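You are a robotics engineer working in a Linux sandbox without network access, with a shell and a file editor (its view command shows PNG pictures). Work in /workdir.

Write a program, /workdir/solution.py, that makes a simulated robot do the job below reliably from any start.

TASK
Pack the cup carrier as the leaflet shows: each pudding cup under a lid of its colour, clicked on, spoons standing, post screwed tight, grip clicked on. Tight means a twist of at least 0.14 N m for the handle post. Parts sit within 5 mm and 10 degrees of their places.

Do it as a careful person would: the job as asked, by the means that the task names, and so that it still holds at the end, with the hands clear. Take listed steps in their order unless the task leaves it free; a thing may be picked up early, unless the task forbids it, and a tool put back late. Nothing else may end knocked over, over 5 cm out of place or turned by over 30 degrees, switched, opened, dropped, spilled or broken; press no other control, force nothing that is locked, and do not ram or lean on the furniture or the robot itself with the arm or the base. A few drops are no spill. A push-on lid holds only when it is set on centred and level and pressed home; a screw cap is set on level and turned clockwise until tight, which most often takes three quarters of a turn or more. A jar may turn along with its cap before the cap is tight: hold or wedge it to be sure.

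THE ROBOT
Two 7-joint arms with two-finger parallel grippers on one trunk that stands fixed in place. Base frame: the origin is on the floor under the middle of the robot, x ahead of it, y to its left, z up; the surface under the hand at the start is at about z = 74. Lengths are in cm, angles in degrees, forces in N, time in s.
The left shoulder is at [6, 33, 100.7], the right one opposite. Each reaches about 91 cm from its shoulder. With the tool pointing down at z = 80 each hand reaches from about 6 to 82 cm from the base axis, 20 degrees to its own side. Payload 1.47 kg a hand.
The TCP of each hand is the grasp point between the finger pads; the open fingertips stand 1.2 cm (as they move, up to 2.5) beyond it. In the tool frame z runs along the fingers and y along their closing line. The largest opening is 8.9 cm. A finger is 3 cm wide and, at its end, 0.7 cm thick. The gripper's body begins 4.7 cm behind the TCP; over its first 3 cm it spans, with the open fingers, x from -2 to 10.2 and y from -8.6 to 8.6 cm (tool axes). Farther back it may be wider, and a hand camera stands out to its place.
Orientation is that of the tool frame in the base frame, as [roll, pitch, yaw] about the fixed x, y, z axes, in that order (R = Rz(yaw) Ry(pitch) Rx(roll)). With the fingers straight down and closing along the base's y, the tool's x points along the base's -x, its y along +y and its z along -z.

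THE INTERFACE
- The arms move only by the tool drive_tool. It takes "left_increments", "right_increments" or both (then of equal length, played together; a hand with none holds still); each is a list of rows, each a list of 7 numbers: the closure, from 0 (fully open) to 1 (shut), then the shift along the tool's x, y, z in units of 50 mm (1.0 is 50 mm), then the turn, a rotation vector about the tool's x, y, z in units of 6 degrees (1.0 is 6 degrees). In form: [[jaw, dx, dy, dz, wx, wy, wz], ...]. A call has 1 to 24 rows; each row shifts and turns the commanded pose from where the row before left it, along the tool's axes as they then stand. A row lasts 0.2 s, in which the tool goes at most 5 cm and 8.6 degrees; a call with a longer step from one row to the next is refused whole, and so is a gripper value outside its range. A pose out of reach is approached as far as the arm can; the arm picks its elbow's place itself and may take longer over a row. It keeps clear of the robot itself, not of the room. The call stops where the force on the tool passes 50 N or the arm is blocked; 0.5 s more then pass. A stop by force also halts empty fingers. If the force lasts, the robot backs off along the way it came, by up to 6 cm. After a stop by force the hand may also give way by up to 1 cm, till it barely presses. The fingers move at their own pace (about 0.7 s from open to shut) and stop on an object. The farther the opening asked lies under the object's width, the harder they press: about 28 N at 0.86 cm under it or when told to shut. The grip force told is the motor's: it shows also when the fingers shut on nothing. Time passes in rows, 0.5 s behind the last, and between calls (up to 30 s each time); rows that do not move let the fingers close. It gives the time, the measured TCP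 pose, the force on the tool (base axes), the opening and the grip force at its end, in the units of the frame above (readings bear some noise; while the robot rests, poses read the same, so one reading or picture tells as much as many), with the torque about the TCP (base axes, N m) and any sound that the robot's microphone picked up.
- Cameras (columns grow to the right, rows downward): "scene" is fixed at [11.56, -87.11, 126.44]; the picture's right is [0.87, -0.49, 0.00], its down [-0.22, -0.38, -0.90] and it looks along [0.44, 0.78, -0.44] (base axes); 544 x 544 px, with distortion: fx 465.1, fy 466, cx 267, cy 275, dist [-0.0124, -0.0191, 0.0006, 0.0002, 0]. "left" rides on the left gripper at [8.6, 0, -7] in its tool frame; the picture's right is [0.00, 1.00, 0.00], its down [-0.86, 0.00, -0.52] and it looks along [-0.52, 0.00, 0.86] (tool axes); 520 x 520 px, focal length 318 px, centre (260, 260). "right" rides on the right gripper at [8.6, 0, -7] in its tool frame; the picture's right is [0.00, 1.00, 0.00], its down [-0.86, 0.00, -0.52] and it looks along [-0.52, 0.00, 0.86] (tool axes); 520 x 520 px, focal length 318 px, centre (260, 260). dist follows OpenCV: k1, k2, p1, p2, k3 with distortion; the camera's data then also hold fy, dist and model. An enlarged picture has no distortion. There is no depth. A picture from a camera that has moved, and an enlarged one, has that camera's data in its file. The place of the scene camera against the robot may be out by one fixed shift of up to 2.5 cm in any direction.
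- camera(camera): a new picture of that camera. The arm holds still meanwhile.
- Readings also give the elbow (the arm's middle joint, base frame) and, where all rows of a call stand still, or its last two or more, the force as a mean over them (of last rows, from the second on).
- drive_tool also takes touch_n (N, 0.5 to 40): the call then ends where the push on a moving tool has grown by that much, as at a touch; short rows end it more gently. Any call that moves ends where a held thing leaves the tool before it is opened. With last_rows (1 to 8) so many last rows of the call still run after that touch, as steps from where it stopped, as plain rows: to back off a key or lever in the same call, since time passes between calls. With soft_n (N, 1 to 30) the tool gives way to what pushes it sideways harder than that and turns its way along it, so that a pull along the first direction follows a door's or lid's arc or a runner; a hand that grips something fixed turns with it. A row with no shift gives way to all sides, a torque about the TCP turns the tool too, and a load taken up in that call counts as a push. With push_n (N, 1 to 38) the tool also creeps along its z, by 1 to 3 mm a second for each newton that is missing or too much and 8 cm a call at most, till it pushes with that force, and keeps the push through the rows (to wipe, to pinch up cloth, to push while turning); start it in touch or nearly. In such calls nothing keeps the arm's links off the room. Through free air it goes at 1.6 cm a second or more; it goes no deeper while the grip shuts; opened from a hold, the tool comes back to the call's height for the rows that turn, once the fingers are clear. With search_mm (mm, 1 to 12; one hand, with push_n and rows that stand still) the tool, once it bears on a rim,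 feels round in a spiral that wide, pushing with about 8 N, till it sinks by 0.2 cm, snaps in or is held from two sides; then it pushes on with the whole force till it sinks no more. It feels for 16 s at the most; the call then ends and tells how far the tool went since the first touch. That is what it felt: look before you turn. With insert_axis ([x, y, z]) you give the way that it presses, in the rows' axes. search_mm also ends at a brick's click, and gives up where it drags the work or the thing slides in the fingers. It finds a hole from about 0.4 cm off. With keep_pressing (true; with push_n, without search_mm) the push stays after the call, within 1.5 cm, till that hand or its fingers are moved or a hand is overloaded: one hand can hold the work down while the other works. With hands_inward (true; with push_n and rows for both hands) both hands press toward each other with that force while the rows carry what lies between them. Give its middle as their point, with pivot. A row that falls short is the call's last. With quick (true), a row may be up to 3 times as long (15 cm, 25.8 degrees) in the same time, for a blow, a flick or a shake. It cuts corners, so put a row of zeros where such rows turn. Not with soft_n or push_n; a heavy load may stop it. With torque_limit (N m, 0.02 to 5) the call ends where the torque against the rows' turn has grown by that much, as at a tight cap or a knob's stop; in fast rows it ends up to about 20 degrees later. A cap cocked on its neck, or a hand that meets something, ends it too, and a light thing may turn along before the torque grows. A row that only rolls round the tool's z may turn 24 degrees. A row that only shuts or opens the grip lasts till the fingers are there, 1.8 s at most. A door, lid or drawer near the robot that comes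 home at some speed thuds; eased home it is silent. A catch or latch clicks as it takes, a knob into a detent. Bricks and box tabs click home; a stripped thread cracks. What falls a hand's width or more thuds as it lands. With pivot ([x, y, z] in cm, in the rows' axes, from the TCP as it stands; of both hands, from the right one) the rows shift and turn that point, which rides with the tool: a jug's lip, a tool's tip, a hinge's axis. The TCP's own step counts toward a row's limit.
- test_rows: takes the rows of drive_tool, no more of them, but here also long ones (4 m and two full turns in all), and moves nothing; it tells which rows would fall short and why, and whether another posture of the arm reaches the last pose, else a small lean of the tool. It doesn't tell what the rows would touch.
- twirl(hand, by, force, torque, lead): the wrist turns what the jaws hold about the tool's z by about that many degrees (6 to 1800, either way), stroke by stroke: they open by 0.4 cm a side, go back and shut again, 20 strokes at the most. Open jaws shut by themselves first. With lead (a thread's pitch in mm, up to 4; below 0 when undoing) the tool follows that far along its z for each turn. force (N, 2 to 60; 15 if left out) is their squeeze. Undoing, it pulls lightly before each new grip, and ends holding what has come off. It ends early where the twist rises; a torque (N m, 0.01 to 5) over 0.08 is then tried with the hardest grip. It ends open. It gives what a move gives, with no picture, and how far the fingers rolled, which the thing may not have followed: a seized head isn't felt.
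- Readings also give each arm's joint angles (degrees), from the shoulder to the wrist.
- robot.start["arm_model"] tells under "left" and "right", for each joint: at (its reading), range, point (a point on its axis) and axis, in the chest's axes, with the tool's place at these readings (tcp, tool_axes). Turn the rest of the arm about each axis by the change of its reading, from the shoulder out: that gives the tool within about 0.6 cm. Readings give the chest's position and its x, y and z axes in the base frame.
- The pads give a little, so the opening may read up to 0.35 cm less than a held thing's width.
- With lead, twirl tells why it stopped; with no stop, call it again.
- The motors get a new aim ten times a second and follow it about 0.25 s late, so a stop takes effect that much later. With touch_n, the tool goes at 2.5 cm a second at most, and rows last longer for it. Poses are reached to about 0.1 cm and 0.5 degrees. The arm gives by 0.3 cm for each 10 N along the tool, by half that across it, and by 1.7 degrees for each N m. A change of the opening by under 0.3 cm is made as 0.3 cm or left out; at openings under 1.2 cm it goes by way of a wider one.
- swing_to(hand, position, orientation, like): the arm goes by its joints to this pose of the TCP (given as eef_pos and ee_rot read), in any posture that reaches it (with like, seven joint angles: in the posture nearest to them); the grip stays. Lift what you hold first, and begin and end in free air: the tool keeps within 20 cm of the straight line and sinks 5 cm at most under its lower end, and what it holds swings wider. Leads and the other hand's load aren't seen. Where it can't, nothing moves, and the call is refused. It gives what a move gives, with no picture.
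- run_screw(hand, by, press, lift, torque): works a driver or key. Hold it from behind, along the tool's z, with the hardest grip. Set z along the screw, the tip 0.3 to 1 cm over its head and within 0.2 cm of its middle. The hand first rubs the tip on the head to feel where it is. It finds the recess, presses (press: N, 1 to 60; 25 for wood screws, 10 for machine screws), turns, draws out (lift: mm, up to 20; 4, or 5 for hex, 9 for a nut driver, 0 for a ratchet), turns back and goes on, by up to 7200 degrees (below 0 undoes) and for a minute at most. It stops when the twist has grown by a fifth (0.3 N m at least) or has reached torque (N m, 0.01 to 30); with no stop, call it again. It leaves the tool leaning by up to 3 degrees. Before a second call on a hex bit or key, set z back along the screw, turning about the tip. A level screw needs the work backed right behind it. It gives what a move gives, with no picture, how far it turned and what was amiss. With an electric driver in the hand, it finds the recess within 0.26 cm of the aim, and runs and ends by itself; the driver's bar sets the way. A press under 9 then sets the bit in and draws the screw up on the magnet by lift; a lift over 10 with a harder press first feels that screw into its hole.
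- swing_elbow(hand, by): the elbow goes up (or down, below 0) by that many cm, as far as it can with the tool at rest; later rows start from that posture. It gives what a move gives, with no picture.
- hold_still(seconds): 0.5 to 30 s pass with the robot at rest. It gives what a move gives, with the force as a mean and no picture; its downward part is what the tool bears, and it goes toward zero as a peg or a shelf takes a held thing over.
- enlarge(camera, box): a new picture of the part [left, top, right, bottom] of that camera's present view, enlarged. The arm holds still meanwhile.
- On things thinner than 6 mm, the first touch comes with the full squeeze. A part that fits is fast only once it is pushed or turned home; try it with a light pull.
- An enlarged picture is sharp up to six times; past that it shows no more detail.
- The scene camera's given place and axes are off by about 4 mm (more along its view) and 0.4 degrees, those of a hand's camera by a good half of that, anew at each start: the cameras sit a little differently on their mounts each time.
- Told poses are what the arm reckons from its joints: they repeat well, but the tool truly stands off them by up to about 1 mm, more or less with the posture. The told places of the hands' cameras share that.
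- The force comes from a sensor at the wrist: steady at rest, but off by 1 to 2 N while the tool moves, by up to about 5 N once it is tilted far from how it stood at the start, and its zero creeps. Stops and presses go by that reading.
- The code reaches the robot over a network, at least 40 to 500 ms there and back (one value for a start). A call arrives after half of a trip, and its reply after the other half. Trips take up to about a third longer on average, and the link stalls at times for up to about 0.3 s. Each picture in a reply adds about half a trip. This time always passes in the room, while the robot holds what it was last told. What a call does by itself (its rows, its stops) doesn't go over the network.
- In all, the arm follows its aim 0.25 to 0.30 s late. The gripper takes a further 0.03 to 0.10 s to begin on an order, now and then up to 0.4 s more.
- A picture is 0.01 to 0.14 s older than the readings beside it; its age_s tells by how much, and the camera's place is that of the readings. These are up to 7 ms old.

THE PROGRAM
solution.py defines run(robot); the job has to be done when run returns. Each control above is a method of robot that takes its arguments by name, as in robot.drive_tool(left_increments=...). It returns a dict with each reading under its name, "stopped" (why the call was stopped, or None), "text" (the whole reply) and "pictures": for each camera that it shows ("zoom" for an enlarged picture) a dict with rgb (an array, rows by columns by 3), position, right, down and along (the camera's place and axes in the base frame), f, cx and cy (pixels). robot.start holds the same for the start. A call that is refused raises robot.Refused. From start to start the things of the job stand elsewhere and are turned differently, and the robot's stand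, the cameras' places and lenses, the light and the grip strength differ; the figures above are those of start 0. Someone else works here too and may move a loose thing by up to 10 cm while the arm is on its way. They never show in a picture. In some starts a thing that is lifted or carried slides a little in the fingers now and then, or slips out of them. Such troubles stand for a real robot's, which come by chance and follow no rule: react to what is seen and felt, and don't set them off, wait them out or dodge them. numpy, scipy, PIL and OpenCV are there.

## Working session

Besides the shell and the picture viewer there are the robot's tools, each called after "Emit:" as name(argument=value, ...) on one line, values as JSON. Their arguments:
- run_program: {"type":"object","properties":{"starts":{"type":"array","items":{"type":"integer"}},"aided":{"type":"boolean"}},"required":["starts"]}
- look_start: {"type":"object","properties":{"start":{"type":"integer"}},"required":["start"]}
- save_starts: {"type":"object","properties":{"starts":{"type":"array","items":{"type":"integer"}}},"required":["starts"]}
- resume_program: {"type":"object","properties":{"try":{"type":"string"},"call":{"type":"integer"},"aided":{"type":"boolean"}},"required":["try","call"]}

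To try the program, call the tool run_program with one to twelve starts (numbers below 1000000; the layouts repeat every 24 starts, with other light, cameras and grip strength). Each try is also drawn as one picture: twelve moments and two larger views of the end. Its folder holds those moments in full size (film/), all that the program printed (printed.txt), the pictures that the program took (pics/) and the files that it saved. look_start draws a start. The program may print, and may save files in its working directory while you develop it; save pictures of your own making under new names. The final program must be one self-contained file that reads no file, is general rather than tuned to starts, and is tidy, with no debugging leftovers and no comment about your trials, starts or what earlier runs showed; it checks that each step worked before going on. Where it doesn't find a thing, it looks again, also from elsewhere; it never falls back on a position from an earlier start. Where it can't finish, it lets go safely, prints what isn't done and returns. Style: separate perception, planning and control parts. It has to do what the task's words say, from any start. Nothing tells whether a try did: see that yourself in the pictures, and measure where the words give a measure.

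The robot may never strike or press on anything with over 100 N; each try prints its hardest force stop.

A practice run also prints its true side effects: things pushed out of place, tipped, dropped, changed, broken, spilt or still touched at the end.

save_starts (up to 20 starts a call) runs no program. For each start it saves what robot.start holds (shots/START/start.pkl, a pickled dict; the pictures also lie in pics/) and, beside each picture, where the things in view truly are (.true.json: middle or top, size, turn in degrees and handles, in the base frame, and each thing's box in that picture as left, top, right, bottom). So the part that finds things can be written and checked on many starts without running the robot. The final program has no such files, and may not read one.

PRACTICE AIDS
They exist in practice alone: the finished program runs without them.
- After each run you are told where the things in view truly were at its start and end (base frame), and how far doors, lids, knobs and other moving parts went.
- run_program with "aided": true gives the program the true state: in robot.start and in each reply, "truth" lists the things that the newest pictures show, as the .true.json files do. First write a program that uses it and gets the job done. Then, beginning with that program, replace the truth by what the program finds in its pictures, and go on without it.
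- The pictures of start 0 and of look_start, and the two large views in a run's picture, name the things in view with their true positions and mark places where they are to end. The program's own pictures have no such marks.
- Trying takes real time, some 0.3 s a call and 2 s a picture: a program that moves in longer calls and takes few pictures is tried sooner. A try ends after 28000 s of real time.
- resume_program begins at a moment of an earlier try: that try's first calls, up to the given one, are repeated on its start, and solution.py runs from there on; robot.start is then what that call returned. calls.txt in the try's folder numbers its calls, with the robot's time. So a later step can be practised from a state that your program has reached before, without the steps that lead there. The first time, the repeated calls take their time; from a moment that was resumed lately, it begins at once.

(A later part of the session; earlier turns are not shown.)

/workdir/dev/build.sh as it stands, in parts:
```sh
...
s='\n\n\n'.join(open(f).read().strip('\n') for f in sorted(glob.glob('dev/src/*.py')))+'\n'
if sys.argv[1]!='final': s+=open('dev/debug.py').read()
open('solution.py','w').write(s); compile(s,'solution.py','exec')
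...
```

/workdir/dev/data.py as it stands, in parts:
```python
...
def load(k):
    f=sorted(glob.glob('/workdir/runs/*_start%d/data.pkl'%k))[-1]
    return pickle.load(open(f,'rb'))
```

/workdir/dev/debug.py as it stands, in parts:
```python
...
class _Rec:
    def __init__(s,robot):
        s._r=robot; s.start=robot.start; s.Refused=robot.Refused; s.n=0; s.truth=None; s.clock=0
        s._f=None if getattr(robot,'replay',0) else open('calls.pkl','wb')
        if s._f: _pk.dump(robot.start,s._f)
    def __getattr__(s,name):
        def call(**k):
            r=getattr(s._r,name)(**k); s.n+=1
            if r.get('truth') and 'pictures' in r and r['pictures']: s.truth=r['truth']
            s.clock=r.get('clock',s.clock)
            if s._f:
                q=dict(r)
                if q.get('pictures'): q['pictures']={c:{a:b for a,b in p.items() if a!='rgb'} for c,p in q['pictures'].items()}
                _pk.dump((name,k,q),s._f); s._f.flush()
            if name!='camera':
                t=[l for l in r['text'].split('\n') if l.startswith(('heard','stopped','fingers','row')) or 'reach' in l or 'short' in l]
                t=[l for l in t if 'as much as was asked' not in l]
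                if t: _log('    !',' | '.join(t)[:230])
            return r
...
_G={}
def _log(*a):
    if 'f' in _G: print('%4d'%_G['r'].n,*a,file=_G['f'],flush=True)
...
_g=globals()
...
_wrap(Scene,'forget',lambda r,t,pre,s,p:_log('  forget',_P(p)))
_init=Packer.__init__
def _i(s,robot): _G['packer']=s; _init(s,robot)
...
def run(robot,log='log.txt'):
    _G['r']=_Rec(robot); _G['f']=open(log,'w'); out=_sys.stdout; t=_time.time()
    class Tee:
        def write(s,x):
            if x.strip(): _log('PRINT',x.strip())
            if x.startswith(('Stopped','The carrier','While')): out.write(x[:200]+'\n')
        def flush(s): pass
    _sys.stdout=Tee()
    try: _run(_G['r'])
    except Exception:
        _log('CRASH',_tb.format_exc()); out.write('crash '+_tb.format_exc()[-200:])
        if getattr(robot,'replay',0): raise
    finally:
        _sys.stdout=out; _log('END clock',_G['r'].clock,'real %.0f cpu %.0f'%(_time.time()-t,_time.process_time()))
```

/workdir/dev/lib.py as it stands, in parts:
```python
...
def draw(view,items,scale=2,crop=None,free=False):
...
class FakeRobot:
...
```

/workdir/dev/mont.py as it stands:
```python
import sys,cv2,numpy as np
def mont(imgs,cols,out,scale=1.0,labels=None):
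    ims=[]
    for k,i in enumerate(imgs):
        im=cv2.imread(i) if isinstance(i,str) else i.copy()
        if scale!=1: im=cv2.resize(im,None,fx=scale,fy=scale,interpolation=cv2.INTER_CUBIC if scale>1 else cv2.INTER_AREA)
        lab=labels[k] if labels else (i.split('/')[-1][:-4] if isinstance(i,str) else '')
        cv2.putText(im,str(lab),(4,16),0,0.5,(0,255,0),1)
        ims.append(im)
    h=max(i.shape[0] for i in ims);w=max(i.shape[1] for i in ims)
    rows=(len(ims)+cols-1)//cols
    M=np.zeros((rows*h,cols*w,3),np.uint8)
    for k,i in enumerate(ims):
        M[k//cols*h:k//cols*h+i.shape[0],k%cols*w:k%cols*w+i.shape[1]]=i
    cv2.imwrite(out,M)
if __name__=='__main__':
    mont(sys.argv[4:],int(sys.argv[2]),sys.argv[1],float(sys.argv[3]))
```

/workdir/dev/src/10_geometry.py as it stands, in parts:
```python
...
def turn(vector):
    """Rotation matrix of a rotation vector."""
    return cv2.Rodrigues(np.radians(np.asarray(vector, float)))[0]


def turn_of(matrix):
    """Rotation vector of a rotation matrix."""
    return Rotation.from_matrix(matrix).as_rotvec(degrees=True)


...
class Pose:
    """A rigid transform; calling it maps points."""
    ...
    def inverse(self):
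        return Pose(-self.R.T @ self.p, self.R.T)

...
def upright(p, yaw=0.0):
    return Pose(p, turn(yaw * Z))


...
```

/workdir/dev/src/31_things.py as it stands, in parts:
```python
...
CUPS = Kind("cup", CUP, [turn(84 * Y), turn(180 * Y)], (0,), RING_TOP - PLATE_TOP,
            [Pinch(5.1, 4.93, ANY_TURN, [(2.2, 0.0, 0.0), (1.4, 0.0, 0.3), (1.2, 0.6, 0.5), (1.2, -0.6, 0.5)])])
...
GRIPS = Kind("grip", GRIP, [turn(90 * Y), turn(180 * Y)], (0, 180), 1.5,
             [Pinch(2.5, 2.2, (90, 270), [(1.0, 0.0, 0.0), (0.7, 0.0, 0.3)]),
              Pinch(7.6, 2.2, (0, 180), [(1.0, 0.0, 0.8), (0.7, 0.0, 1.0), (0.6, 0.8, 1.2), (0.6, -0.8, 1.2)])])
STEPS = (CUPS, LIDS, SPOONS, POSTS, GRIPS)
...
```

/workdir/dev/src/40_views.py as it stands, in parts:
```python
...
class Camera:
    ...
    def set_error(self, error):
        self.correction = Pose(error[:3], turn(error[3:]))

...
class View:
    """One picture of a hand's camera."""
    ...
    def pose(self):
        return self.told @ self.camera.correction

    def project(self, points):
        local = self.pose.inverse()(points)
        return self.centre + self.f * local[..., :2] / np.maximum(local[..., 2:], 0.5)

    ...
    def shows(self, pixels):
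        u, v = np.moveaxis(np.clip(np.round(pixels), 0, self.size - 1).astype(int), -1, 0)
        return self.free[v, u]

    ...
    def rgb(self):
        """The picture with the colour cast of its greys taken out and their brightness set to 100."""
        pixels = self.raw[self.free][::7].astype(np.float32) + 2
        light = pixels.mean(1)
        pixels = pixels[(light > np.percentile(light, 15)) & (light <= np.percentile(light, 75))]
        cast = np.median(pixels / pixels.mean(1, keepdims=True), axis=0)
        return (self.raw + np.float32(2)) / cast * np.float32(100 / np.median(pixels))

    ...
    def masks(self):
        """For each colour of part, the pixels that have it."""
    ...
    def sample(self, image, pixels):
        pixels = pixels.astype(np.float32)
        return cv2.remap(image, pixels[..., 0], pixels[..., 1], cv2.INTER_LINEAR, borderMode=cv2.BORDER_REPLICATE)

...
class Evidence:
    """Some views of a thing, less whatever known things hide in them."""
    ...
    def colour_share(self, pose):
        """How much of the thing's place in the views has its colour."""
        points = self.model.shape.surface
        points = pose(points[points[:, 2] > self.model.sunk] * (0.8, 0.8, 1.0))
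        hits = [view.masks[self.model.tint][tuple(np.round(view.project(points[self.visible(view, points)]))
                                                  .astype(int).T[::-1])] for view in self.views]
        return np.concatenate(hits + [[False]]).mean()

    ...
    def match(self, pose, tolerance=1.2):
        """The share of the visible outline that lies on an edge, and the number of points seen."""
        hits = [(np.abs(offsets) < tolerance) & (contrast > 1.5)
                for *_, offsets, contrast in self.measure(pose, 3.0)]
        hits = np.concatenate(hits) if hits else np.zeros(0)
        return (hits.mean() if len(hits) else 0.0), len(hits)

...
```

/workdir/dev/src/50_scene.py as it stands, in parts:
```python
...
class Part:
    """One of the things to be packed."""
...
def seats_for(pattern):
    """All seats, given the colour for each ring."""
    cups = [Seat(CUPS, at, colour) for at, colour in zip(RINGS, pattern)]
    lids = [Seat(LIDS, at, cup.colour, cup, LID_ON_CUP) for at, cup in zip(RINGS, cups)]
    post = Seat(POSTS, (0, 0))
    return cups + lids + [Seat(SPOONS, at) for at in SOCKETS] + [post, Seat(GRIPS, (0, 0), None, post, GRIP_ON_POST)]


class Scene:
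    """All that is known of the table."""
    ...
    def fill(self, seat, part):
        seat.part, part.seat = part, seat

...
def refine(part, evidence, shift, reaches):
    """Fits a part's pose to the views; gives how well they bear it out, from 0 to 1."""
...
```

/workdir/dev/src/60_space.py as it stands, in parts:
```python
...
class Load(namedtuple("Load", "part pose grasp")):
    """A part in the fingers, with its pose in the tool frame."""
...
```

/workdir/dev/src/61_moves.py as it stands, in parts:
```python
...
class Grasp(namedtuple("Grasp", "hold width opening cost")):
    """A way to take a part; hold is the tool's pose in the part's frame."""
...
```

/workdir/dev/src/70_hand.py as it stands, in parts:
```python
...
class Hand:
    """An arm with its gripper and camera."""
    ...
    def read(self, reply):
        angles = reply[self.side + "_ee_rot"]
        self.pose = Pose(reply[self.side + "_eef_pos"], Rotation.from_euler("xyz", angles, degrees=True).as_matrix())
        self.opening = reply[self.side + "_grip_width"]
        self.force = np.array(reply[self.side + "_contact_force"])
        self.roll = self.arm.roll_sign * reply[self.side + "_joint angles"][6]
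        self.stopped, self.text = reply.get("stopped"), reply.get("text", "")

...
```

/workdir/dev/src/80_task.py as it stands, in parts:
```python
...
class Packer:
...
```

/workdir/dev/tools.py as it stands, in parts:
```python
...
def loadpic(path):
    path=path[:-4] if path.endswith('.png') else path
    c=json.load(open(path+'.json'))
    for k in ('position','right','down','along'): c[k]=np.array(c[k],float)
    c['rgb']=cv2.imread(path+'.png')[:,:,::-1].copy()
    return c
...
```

View /workdir/runs/014_start0/film.png

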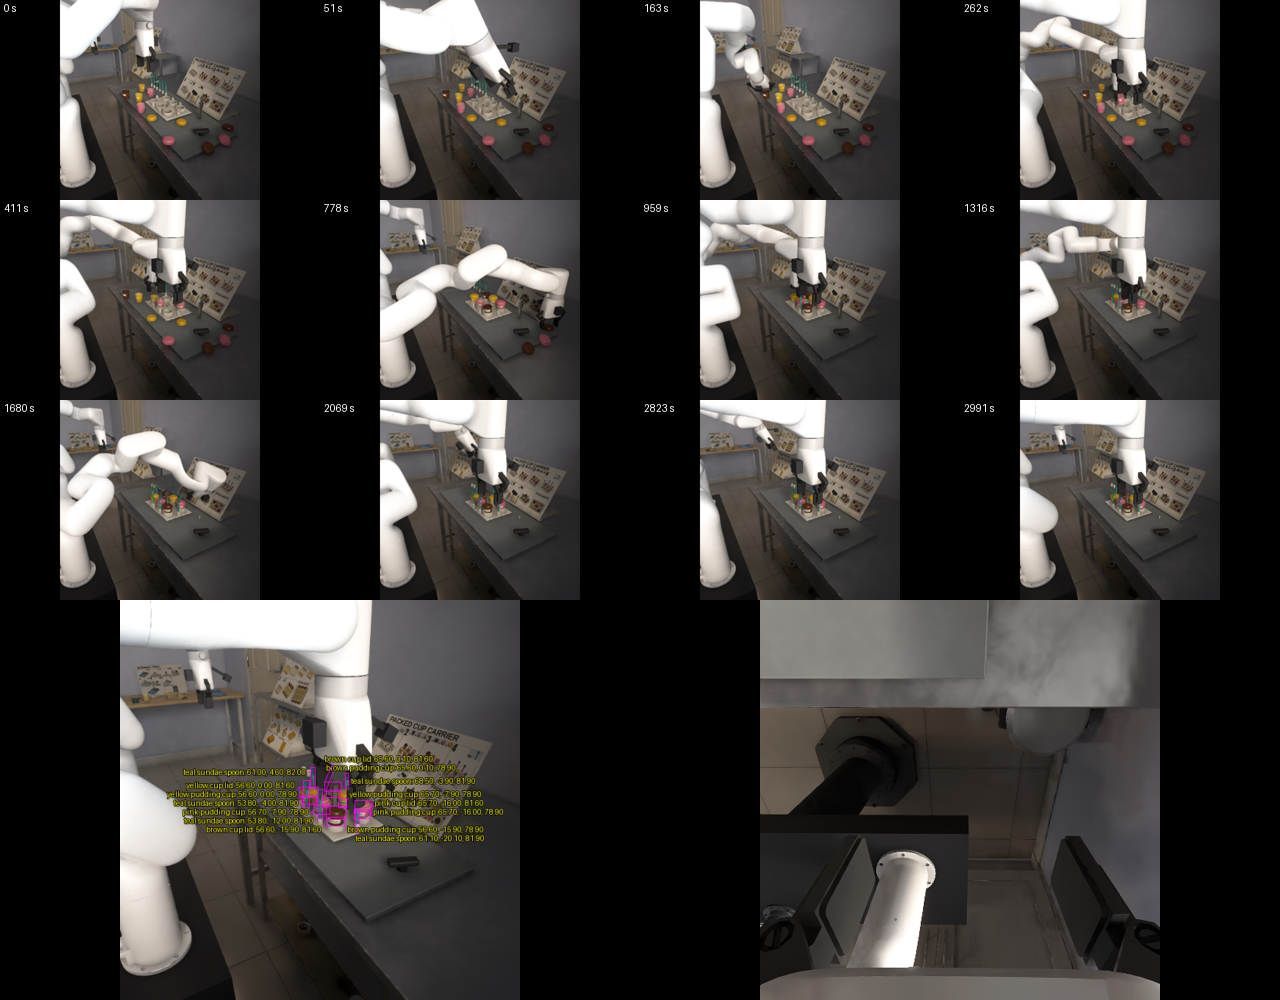

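```bash
cd /workdir/dev; python3 - <<'E'
s=open('debug.py').read()
s=s.replace("_init=Packer.__init__","""def _pp(p): return None if p is None else (p.p.copy(),p.R.copy())
def _state():
    P=_G['packer']; sc=P.scene
    return dict(carrier=_pp(sc.carrier),board=_pp(sc.board),low=sc.board_low.copy(),high=sc.board_high.copy(),leaflet=_pp(sc.leaflet),holders=[_pp(h) for h in sc.holders],rack=len(sc.rack),
        pattern=[s.colour for s in sc.seats[:6]],cams={h.side:_pp(h.camera.correction) for h in P.hands},first=P.hands[0].side,
        parts=[(p.kind.name,p.colour,_pp(p.pose),p.standing,sc.seats.index(p.seat) if p.seat else None,p.label_read) for p in sc.parts])
def _enc(x):
    if isinstance(x,View): return ('view',x.n)
    if isinstance(x,Load): return ('load',_enc(x.part),_pp(x.pose),(_pp(x.grasp.hold),)+tuple(x.grasp[1:]))
    if isinstance(x,Part): return ('part',_G['packer'].scene.parts.index(x))
    if isinstance(x,Scene): return ('scene',)
    if isinstance(x,Hand): return ('hand',x.side)
    if isinstance(x,Pose): return ('pose',_pp(x))
    if isinstance(x,(list,tuple)): return ('list',[_enc(y) for y in x])
    return ('raw',x)
def _snap(name):
    f=_g[name]
    def g(*a,**k):
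        if _G['r']._f:
            try:
                with open('snaps.pkl','ab') as o: _pk.dump((name,_G['r'].n,_state(),[_enc(x) for x in a]),o)
            except Exception as e: _log('snap failed',name,repr(e))
        return f(*a,**k)
    _g[name]=g
for _n in ('track','locate_load','track_carrier','read_label','update_parts','plan_move','calibrate','find_parts','drop_missing','find_board','plan_put_down'): _snap(_n)
_look=Hand.look
def _l(s): v=_look(s); v.n=_G['r'].n; return v
Hand.look=_l
_init=Packer.__init__""")
open('debug.py','w').write(s)
E
cat >> lib.py <<'E'
def _load(f):
    out=[]
    if os.path.exists(f):
        with open(f,'rb') as o:
            while True:
                try: out.append(pickle.load(o))
                except Exception: break
    return out
class Run:
    def __init__(s,name):
        s.dir=sorted(glob.glob('/workdir/runs/'+name))[-1]; s.name=s.dir.split('/')[-1]; s.calls=_load(s.dir+'/calls.pkl'); s.start=s.calls[0]; s.snaps=_load(s.dir+'/snaps.pkl')
        s.packer=Packer(s); s.hands={h.side:h for h in s.packer.hands}
    def view(s,n):
        name,k,r=s.calls[n]; side=k['camera']; h=s.hands[side]
        h.read(next((c[2] for c in s.calls[n:0:-1] if c[0]!='camera' and side+'_eef_pos' in c[2]),s.start))
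        pic=dict(r['pictures'][side]); pic['rgb']=cv2.imread('%s/pics/%03d_%s.png'%(s.dir,n,side))[:,:,::-1].copy()
        v=View(pic,h.camera,h.pose,round(h.opening,1)); v.n=n; return v
    def shots(s,a=1,b=9999): return [n for n,c in enumerate(s.calls) if n and c[0]=='camera' and a<=n<=b]
    def truth(s,n,part,pose=None):
        T=[t for t in s.calls[n][2].get('truth') or [] if t['name'].split()[-1]==part.kind.name]; m=(pose or part.pose)(part.shape.middle)
        t=min(T,key=lambda t:np.linalg.norm(m-t['centre'])) if T else None
        return t if t and np.linalg.norm(m-t['centre'])<3 else None
    def restore(s,snap):
        name,n,st,args=snap; P=lambda x:x and Pose(*x); sc=Scene(P(st['carrier'])); sc.board=P(st['board']); sc.board_low,sc.board_high=st['low'].copy(),st['high'].copy(); sc.leaflet=P(st['leaflet'])
        sc.holders=[P(h) for h in st['holders']]; sc.rack=sc.holders[:st['rack']]; sc.seats=seats_for(st['pattern']) if st['pattern'] else []
        for side,c in st['cams'].items(): s.hands[side].camera.correction=P(c)
        for k,c,p,standing,seat,lr in st['parts']:
            part=Part(next(K for K in STEPS if K.name==k),c,P(p),standing); part.label_read=lr; sc.parts.append(part)
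            if seat is not None: sc.fill(sc.seats[seat],part)
        def dec(x):
            t=x[0]
            return s.view(x[1]) if t=='view' else Load(dec(x[1]),P(x[2]),Grasp(P(x[3][0]),*x[3][1:])) if t=='load' else sc.parts[x[1]] if t=='part' else sc if t=='scene' else s.hands[x[1]] if t=='hand' else P(x[1]) if t=='pose' else [dec(y) for y in x[1]] if t=='list' else x[1]
        s.scene=s.packer.scene=sc; return [dec(a) for a in args]
    def find(s,name,n=None): return [x for x in s.snaps if x[0]==name and (n is None or x[1]==n)]
E
cat > a1.py <<'E'
from lib import *
r=Run('014_start0'); r.hands['left'].camera.set_error(np.array([.06,.27,-.35,-.1,-.69,-.2])); r.hands['right'].camera.set_error(np.array([.12,.03,.24,-.01,.1,.11]))
ims=[]
for n,c in ((83,(60.7,13.2)),(87,(58.9,24.3)),(93,(44,18.1)),(133,(65.6,-16))):
    v=r.view(n); z=76.4 if n>100 else 75.6; t=min(r.calls[n][2]['truth'],key=lambda t:np.linalg.norm(np.array(t['centre'][:2])-c))
    p=Part(CUPS,t['name'].split()[0],upright((*t['centre'][:2],z),t['yaw']+90),True); refine(p,Evidence(p.model,[v]),.3,(6,4,2))
    ims.append(cv2.resize(draw(v,[],2,(p.middle,70)),(300,300)))
    A,H=np.meshgrid(np.radians(np.arange(90,270,.6)),np.arange(5,0,-5/120)); R=1.99+.46*H/4.85
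    u=v.sample(v.raw[:,:,::-1].copy(),v.project(p.pose(np.stack([R*np.cos(A),R*np.sin(A),H],2))))
    for a in range(0,300,25): u[:6,a]=(0,255,0)
    ims[-1]=np.vstack([ims[-1],u])
for n in (496,522,511,442+2): 
    n=r.shots(n)[0]; ims.append(cv2.resize(r.view(n).raw[:,:,::-1],(300,300),interpolation=cv2.INTER_AREA))
mont(ims,4,'m.png'); im=cv2.imread('m.png'); cv2.imwrite('m.png',im[:720])
E
python3 a1.py
```

```text
Traceback (most recent call last):
  File "/workdir/dev/a1.py", line 2, in <module>
    r=Run('014_start0'); r.hands['left'].camera.set_error(np.array([.06,.27,-.35,-.1,-.69,-.2])); r.hands['right'].camera.set_error(np.array([.12,.03,.24,-.01,.1,.11]))
  File "/workdir/dev/lib.py", line 31, in __init__
    s.dir=sorted(glob.glob('/workdir/runs/'+name))[-1]; s.name=s.dir.split('/')[-1]; s.calls=_load(s.dir+'/calls.pkl'); s.start=s.calls[0]; s.snaps=_load(s.dir+'/snaps.pkl')
                                                                                                                                ~~~~~~~^^^
IndexError: list index out of range
```

View /workdir/dev/m.png

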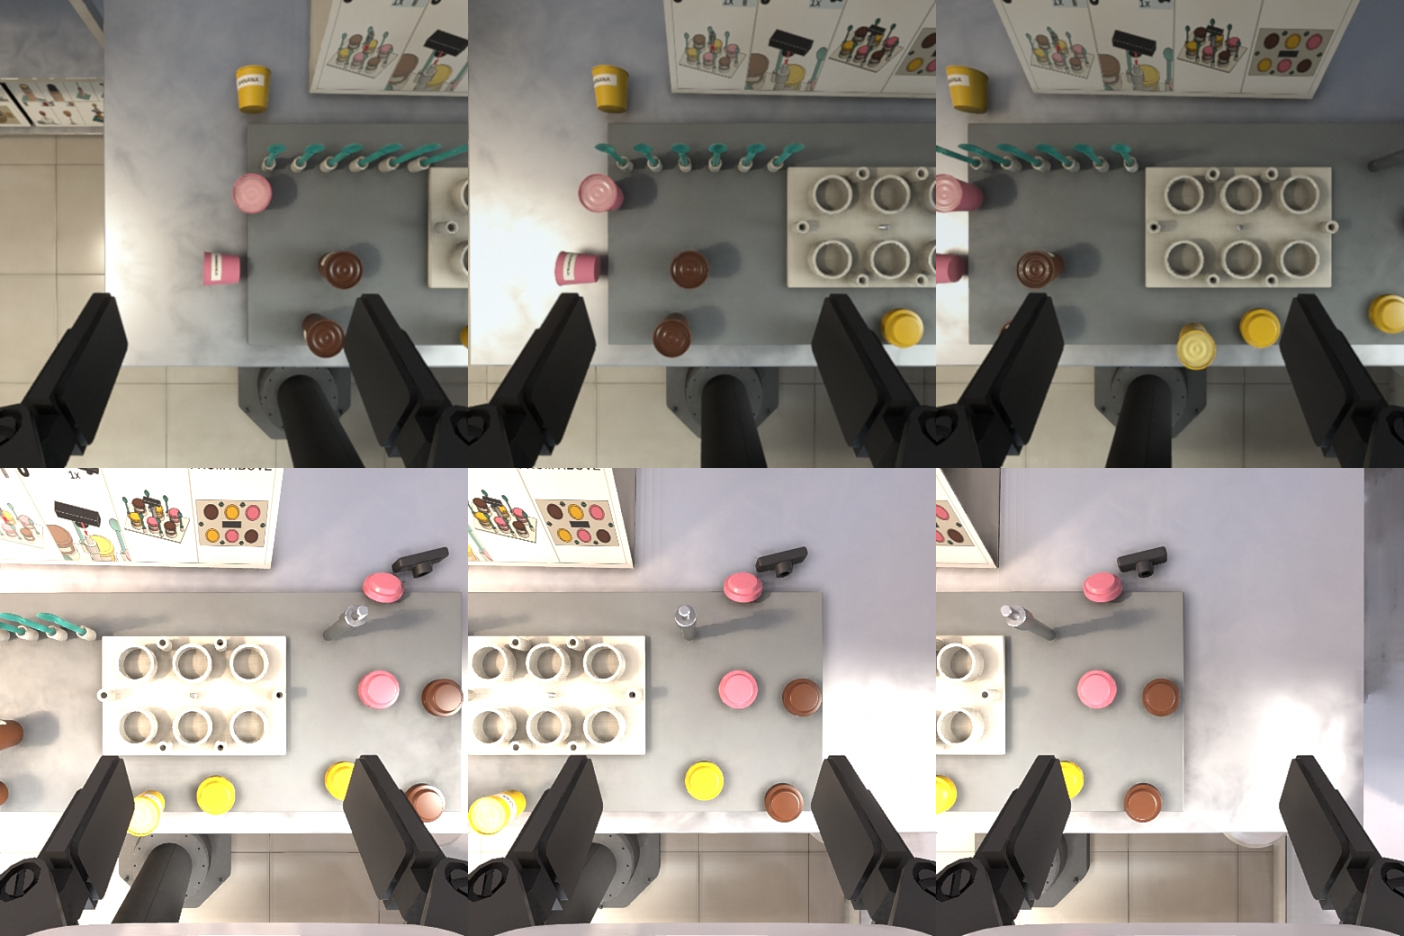

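```bash
cd /workdir; ls -la runs/014_start0 | head -14; ls runs/014_start0/pics | head -4; python3 -c "
import pickle
pickle.load(open('runs/014_start0/calls.pkl','rb'))"
```

```text
total 1176
drwxr-xr-x  4 agent agent   4096 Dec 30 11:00 .
drwxr-xr-x 26 agent agent   4096 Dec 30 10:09 ..
-rw-r--r--  1 agent agent  34901 Jan  1  1970 calls.txt
drwxr-xr-x  2 agent agent   4096 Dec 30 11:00 film
-rw-r--r--  1 agent agent 956394 Jan  1  1970 film.png
-rw-r--r--  1 agent agent  46916 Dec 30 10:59 log.txt
drwxr-xr-x  2 agent agent  36864 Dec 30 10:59 pics
-rw-r--r--  1 agent agent     60 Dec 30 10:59 printed.txt
-rw-r--r--  1 agent agent  98747 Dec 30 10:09 solution.py
000_left.json
000_left.png
000_right.json
000_right.pngTraceback (most recent call last):
  File "<string>", line 3, in <module>
    pickle.load(open('runs/014_start0/calls.pkl','rb'))
                ~~~~^^^^^^^^^^^^^^^^^^^^^^^^^^^^^^^^^^
FileNotFoundError: [Errno 2] No such file or directory: 'runs/014_start0/calls.pkl'
```

```bash
cd /workdir; ls runs/014_start0/pics/*.png | wc -l; grep -c camera runs/014_start0/calls.txt; ls runs/014_start0/pics/*.png | sed -n 4,12p | xargs -n1 basename | tr '\n' ' '; cat runs/014_start0/pics/083_*.json | head -c 700; ls -la runs/008_start0; wc dev/src/* | tail -1; df -h /workdir | tail -1
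```

```text
523
520
007_right.png 014_right.png 017_right.png 019_right.png 023_right.png 026_right.png 028_right.png 031_right.png 033_right.png {"position": [46.37, 26.43, 96.14], "right": [0.9669, -0.2555, 0.0018], "down": [-0.2193, -0.8266, 0.5183], "along": [-0.1309, -0.5015, -0.8552], "f": 317.7, "cx": 260.0, "cy": 260.0, "age_s": 0.035}total 12852
drwxr-xr-x  4 agent agent     4096 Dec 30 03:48 .
drwxr-xr-x 26 agent agent     4096 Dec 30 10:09 ..
-rw-r--r--  1 agent agent      509 Jan  1  1970 calls.txt
-rw-r--r--  1 agent agent 12286623 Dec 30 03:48 data.pkl
drwxr-xr-x  2 agent agent     4096 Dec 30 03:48 film
-rw-r--r--  1 agent agent   835226 Jan  1  1970 film.png
-rw-r--r--  1 agent agent     2459 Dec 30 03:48 log.txt
drwxr-xr-x  2 agent agent     4096 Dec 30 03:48 pics
-rw-r--r--  1 agent agent        0 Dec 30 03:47 printed.txt
-rw-r--r--  1 agent agent    10881 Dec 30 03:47 solution.py
 1914 10936 93759 total
/dev/vda        252G  2.0G   80G   3% /
```

```bash
cd /workdir/dev; python3 - <<'E'
s=open('debug.py').read()
s=s.replace("if s._f: _pk.dump(robot.start,s._f)","if s._f: _pk.dump({**robot.start,'pictures':{c:{a:b for a,b in p.items() if a!='rgb'} for c,p in robot.start['pictures'].items()}},s._f)")
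s=s.replace("q=dict(r)\n","q={a:b for a,b in r.items() if a in('pictures','stopped','clock') or a.startswith(('left_','right_')) or a=='truth' and name=='camera'}; q['text']='\\n'.join(l for l in r['text'].split('\\n') if not l.startswith(('left_','right_','chest','clock','truth','  ','{','[')))[:600]\n")
s=s.replace("_pk.dump((name,k,q),s._f)","_pk.dump((name,{a:(np.float16(b) if 'incr' in a else b) for a,b in k.items()},q),s._f)")
s=s.replace("def _pp(p): return None if p is None else (p.p.copy(),p.R.copy())","def _pp(p): return None if p is None else tuple(p.p.tolist()+turn_of(p.R).tolist())")
s=s.replace("_log('END clock'","_G['r']._f and _G['r']._f.close(); _log('END clock'")
open('debug.py','w').write(s)
s=open('lib.py').read()
s=s.replace("P=lambda x:x and Pose(*x)","P=lambda x:x and Pose(x[:3],turn(x[3:]))")
s=s.replace("        s.packer=Packer(s)","        for c,p in s.start['pictures'].items(): p['rgb']=cv2.imread('%s/pics/000_%s.png'%(s.dir,c))[:,:,::-1].copy()\n        s.packer=Packer(s)")
s+='''
def fileview(d,n,hands,opening=8.89):
    f=glob.glob('/workdir/runs/%s/pics/%03d_*.png'%(d,n))[0]; h=hands['left' if 'left' in f else 'right']; v=View(loadpic(f),h.camera,None,opening); v.tool=v.told@h.camera.mount.inverse(); v.n=n; return v
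'''
open('lib.py','w').write(s)
E
cat > a1.py <<'E'
from lib import *
H={h.side:h for h in Packer(FakeRobot(0)).hands}; H['left'].camera.set_error(np.array([.06,.27,-.35,-.1,-.69,-.2])); H['right'].camera.set_error(np.array([.12,.03,.24,-.01,.1,.11]))
V=lambda n,o=8.89:fileview('014_start0',n,H,o)
if __name__=='__main__':
  ims=[]
  for n,c,col,yaw in ((83,(60.7,13.2),'pink',-120),(87,(58.9,24.3),'yellow',56),(93,(44,18.1),'brown',-85),(133,(65.6,-16),'pink',-81)):
    v=V(n); z=76.4 if n>100 else 75.6
    p=Part(CUPS,col,upright((*c,z),yaw+90),True); refine(p,Evidence(p.model,[v]),.3,(6,4,2))
    ims.append(cv2.resize(draw(v,[],2,(p.middle,70)),(300,300)))
    A,Hh=np.meshgrid(np.radians(np.arange(90,270,.6)),np.arange(5,0,-5/120)); R=1.99+.46*Hh/4.85
    u=v.sample(v.raw[:,:,::-1].copy(),v.project(p.pose(np.stack([R*np.cos(A),R*np.sin(A),Hh],2))))
    for a in range(0,300,25): u[:6,a]=(0,255,0)
    ims[-1]=np.vstack([ims[-1],u])
  for n in (497,523,445,467): ims.append(cv2.resize(V(n).raw[:,:,::-1],(300,300),interpolation=cv2.INTER_AREA))
  mont(ims,4,'m.png'); im=cv2.imread('m.png'); cv2.imwrite('m1.png',im[:720])
E
python3 a1.py
```

```text
Traceback (most recent call last):
  File "/workdir/dev/a1.py", line 7, in <module>
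    v=V(n); z=76.4 if n>100 else 75.6
  File "/workdir/dev/a1.py", line 3, in <lambda>
    V=lambda n,o=8.89:fileview('014_start0',n,H,o)
                      ~~~~~~~~^^^^^^^^^^^^^^^^^^^^
  File "/workdir/dev/lib.py", line 58, in fileview
    f=glob.glob('/workdir/runs/%s/pics/%03d_*.png'%(d,n))[0]; h=hands['left' if 'left' in f else 'right']; v=View(loadpic(f),h.camera,None,opening); v.tool=v.told@h.camera.mount.inverse(); v.n=n; return v
      ~~~~~~~~~~~~~~~~~~~~~~~~~~~~~~~~~~~~~~~~~~~~~~~~~~~^^^
IndexError: list index out of range
```

```bash
cd /workdir; grep camera runs/014_start0/calls.txt | head -12 | awk '{printf $1" "}'; echo; ls runs/014_start0/pics/*.png | sed -n 4,15p | xargs -n1 basename | cut -c1-3 | tr '\n' ' '; cd dev; python3 - <<'E'
s=open('lib.py').read()
s+='''
def picfile(d,n):
    """the picture of call n"""
    cams=[int(l.split()[0]) for l in open(d+'/calls.txt') if l.split()[-1] in('camera','enlarge')]
    return sorted(glob.glob(d+'/pics/*.png'),key=lambda f:int(f.split('/')[-1].split('_')[0]))[3+cams.index(n)]
'''
s=s.replace("f=glob.glob('/workdir/runs/%s/pics/%03d_*.png'%(d,n))[0]","f=picfile('/workdir/runs/'+d,n)")
s=s.replace("cv2.imread('%s/pics/%03d_%s.png'%(s.dir,n,side))","cv2.imread(picfile(s.dir,n))")
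open('lib.py','w').write(s)
E
python3 a1.py
```

```text
5 10 12 14 17 19 21 23 25 27 31 33 
007 014 017 019 023 026 028 031 033 036 041 044 
```

View /workdir/dev/m1.png

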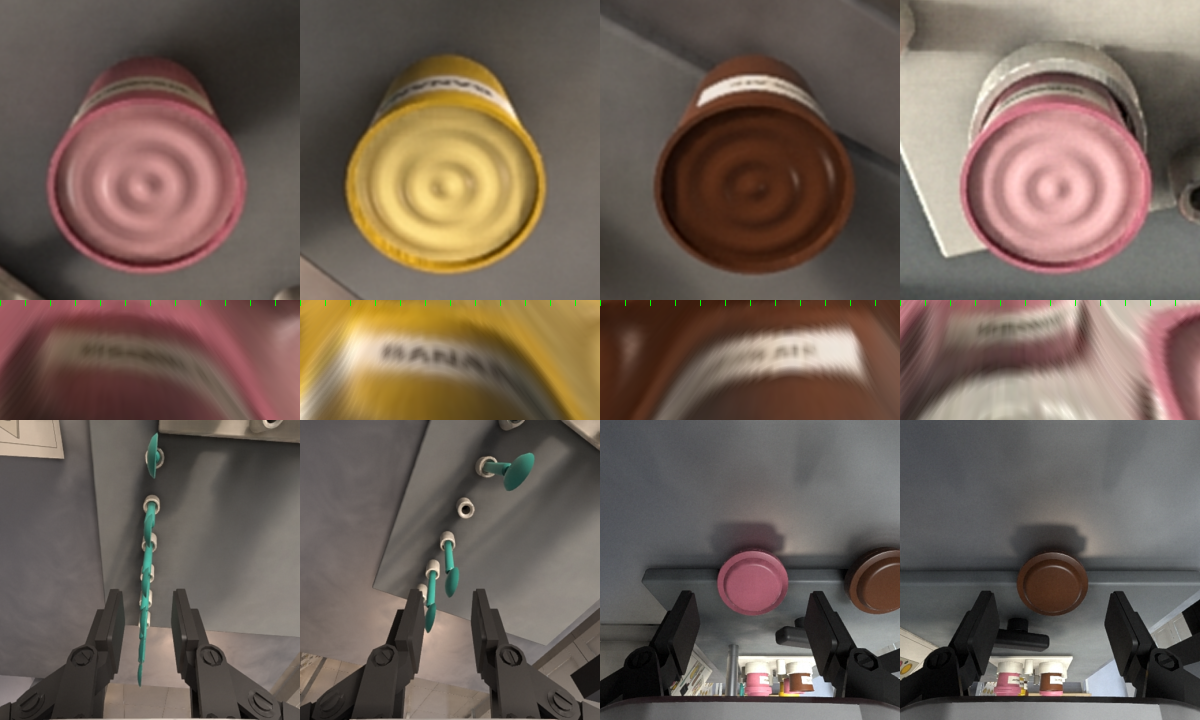

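```bash
cd /workdir/dev; awk '$1>=494 && $1<=800' ../runs/014_start0/log.txt | grep "load\|feel\|carrier" | sed 's/rot \[[^]]*\]//; s/yawerr.*//; s/lateral.*F/F/' | cut -c1-100 | head -40; cat > a2.py <<'E'
from a1 import *
S=[V(n) for n in (17,19,21,23,25,27)]
sc=Scene(upright((61.04,-8,75.58))); sc.board_low[:2]=-17.4,-39.9; sc.board_high[:2]=15.35,39.9
ims=[]
g=Part(GRIPS,'black',upright((60.72,-39.6,75.6),-23.4+90),True); e=Evidence(g.model,S); print(refine(g,e,.5,(6,4,2)),g.pose.p,g.pose.yaw,e.match(g.pose,1.5),e.colour_share(g.pose))
for v in S:
    if not v.shows(v.project(g.middle)): continue
    a=draw(v,[(g.model,g.pose)],2,(g.middle,55)); w=View(dict(rgb=np.dstack([v.masks['black']*np.uint8(255)]*3),position=v.told.p,right=v.told.R[:,0],down=v.told.R[:,1],along=v.told.R[:,2],f=v.f,cx=260,cy=260),v.camera,v.tool,8.89)
    ims.append(np.vstack([a,draw(w,[],2,(g.middle,55))])); u,vv=v.project(g.middle).astype(int); print(v.rgb[vv,u].round(),np.median(v.rgb[vv-45:vv+45,max(u-45,0):u+45]).round(),end=' ')
mont(ims,6,'m1.png')
E
python3 a2.py
```

```text
 502   feel short -0.06 F [-0.4 -1.3  0.2]
 506   load shift [-0.07  0.    0.19]  s0.96 n89  [err [ 0.02 -0.1  -0.17] tilt 1 
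 506   carrier [61.12 -7.89 75.49] y0.0 s0.73 n126
 510   feel short 2.58 F [-0.3 -1.3  0. ]
 513   load shift [-0.35  0.13 -0.03]  s0.94 n87  [err [ 0.01 -0.33 -0.41] tilt 1 
 513   carrier [61.17 -7.89 75.53] y0.1 s0.68 n114
 518   feel short 0.56 F [ 0.  -2.   0.6]
 528   feel short -0.05 F [-0.2 -1.5  0.4]
 532   load shift [ 0.43 -0.04  0.18]  s0.95 n84  [err [ 0.07  0.43 -0.24] tilt 1 
 532   carrier [61.11 -7.97 75.51] y0.0 s0.79 n188
 537   feel short 2.83 F [-0.1 -1.7 -0.2]
 540   load shift [-0.05 -0.05  0.14]  s0.95 n88  [err [ 0.03  0.4  -0.37] tilt 2 
 540   carrier [61.12 -7.97 75.52] y0.0 s0.82 n199
 545   feel short 2.59 F [-0.5 -1.5  0.2]
 548   load shift [-0.26  0.03  0.25]  s0.97 n80  [err [-0.06  0.57 -0.64] tilt 3 
 548   carrier [61.09 -7.99 75.51] y-0.0 s0.78 n179
 551   feel short 2.58 F [-0.1 -1.7  0.6]
 554   load shift [-0.14  0.05  0.17]  s0.97 n70  [err [-0.08  0.74 -0.73] tilt 2 
 554   carrier [61.11 -7.98 75.54] y0.0 s0.84 n189
 558   feel short 2.35 F [-0.3 -1.5  0.3]
 561   load shift [-0.19 -0.02  0.17]  s1.00 n74  [err [-0.09  0.88 -0.99] tilt 4 
 561   carrier [61.11 -7.99 75.51] y0.0 s0.83 n187
 564   feel short 0.56 F [-0.5 -1.5  0.2]
 572   feel short -0.04 F [ 0.8  0.4 -0.4]
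 576   load shift [-0.24  0.13  0.13]  s0.86 n85  [err [ 0.08 -0.15 -0.19] tilt 2 
 576   carrier [61.11 -8.11 75.52] y-0.1 s0.72 n198
 580   feel short 0.59 F [0.6 0.5 0. ]
 590   feel short 0.01 F [-0.4 -1.4  0.2]
 594   load shift [ 0.37 -0.12  0.71]  s0.91 n94  [err [ 0.07  0.6  -0.74] tilt 1 
 594   carrier [61.1  -7.99 75.5 ] y0.0 s0.82 n171
 597   feel short 2.47 F [-0.3 -1.3  0.4]
 600   load shift [-0.08 -0.07 -0.07]  s0.90 n91  [err [ 0.12  0.81 -0.86] tilt 3 
 600   carrier [61.11 -7.98 75.51] y-0.0 s0.80 n189
 605   feel short 2.53 F [-0.3 -1.8  0.7]
 608   load shift [0.04 0.05 0.03]  s0.87 n93  [err [ 0.09  0.82 -0.85] tilt 3 
 608   carrier [61.11 -7.99 75.5 ] y0.0 s0.79 n192
 613   feel short 2.50 F [-0.3 -1.6  0.8]
 616   load shift [-0.02  0.09  0.06]  s0.81 n88  [err [ 0.07  0.72 -0.78] tilt 3 
 616   carrier [61.11 -7.99 75.5 ] y0.0 s0.77 n191
 619   feel short 2.45 F [-0.5 -1.7  0.5]
0.5429447852760736 [ 61.02 -39.75  75.6 ] 66.46940666435765 (np.float64(0.5429447852760736), 326) 0.810659709280656
[25. 24. 23.] 80.0 [58. 56. 58.] 83.0 [67. 63. 62.] 113.0 [69. 68. 66.] 113.0 [49. 50. 53.] 88.0 [28. 28. 27.] 81.0 
```

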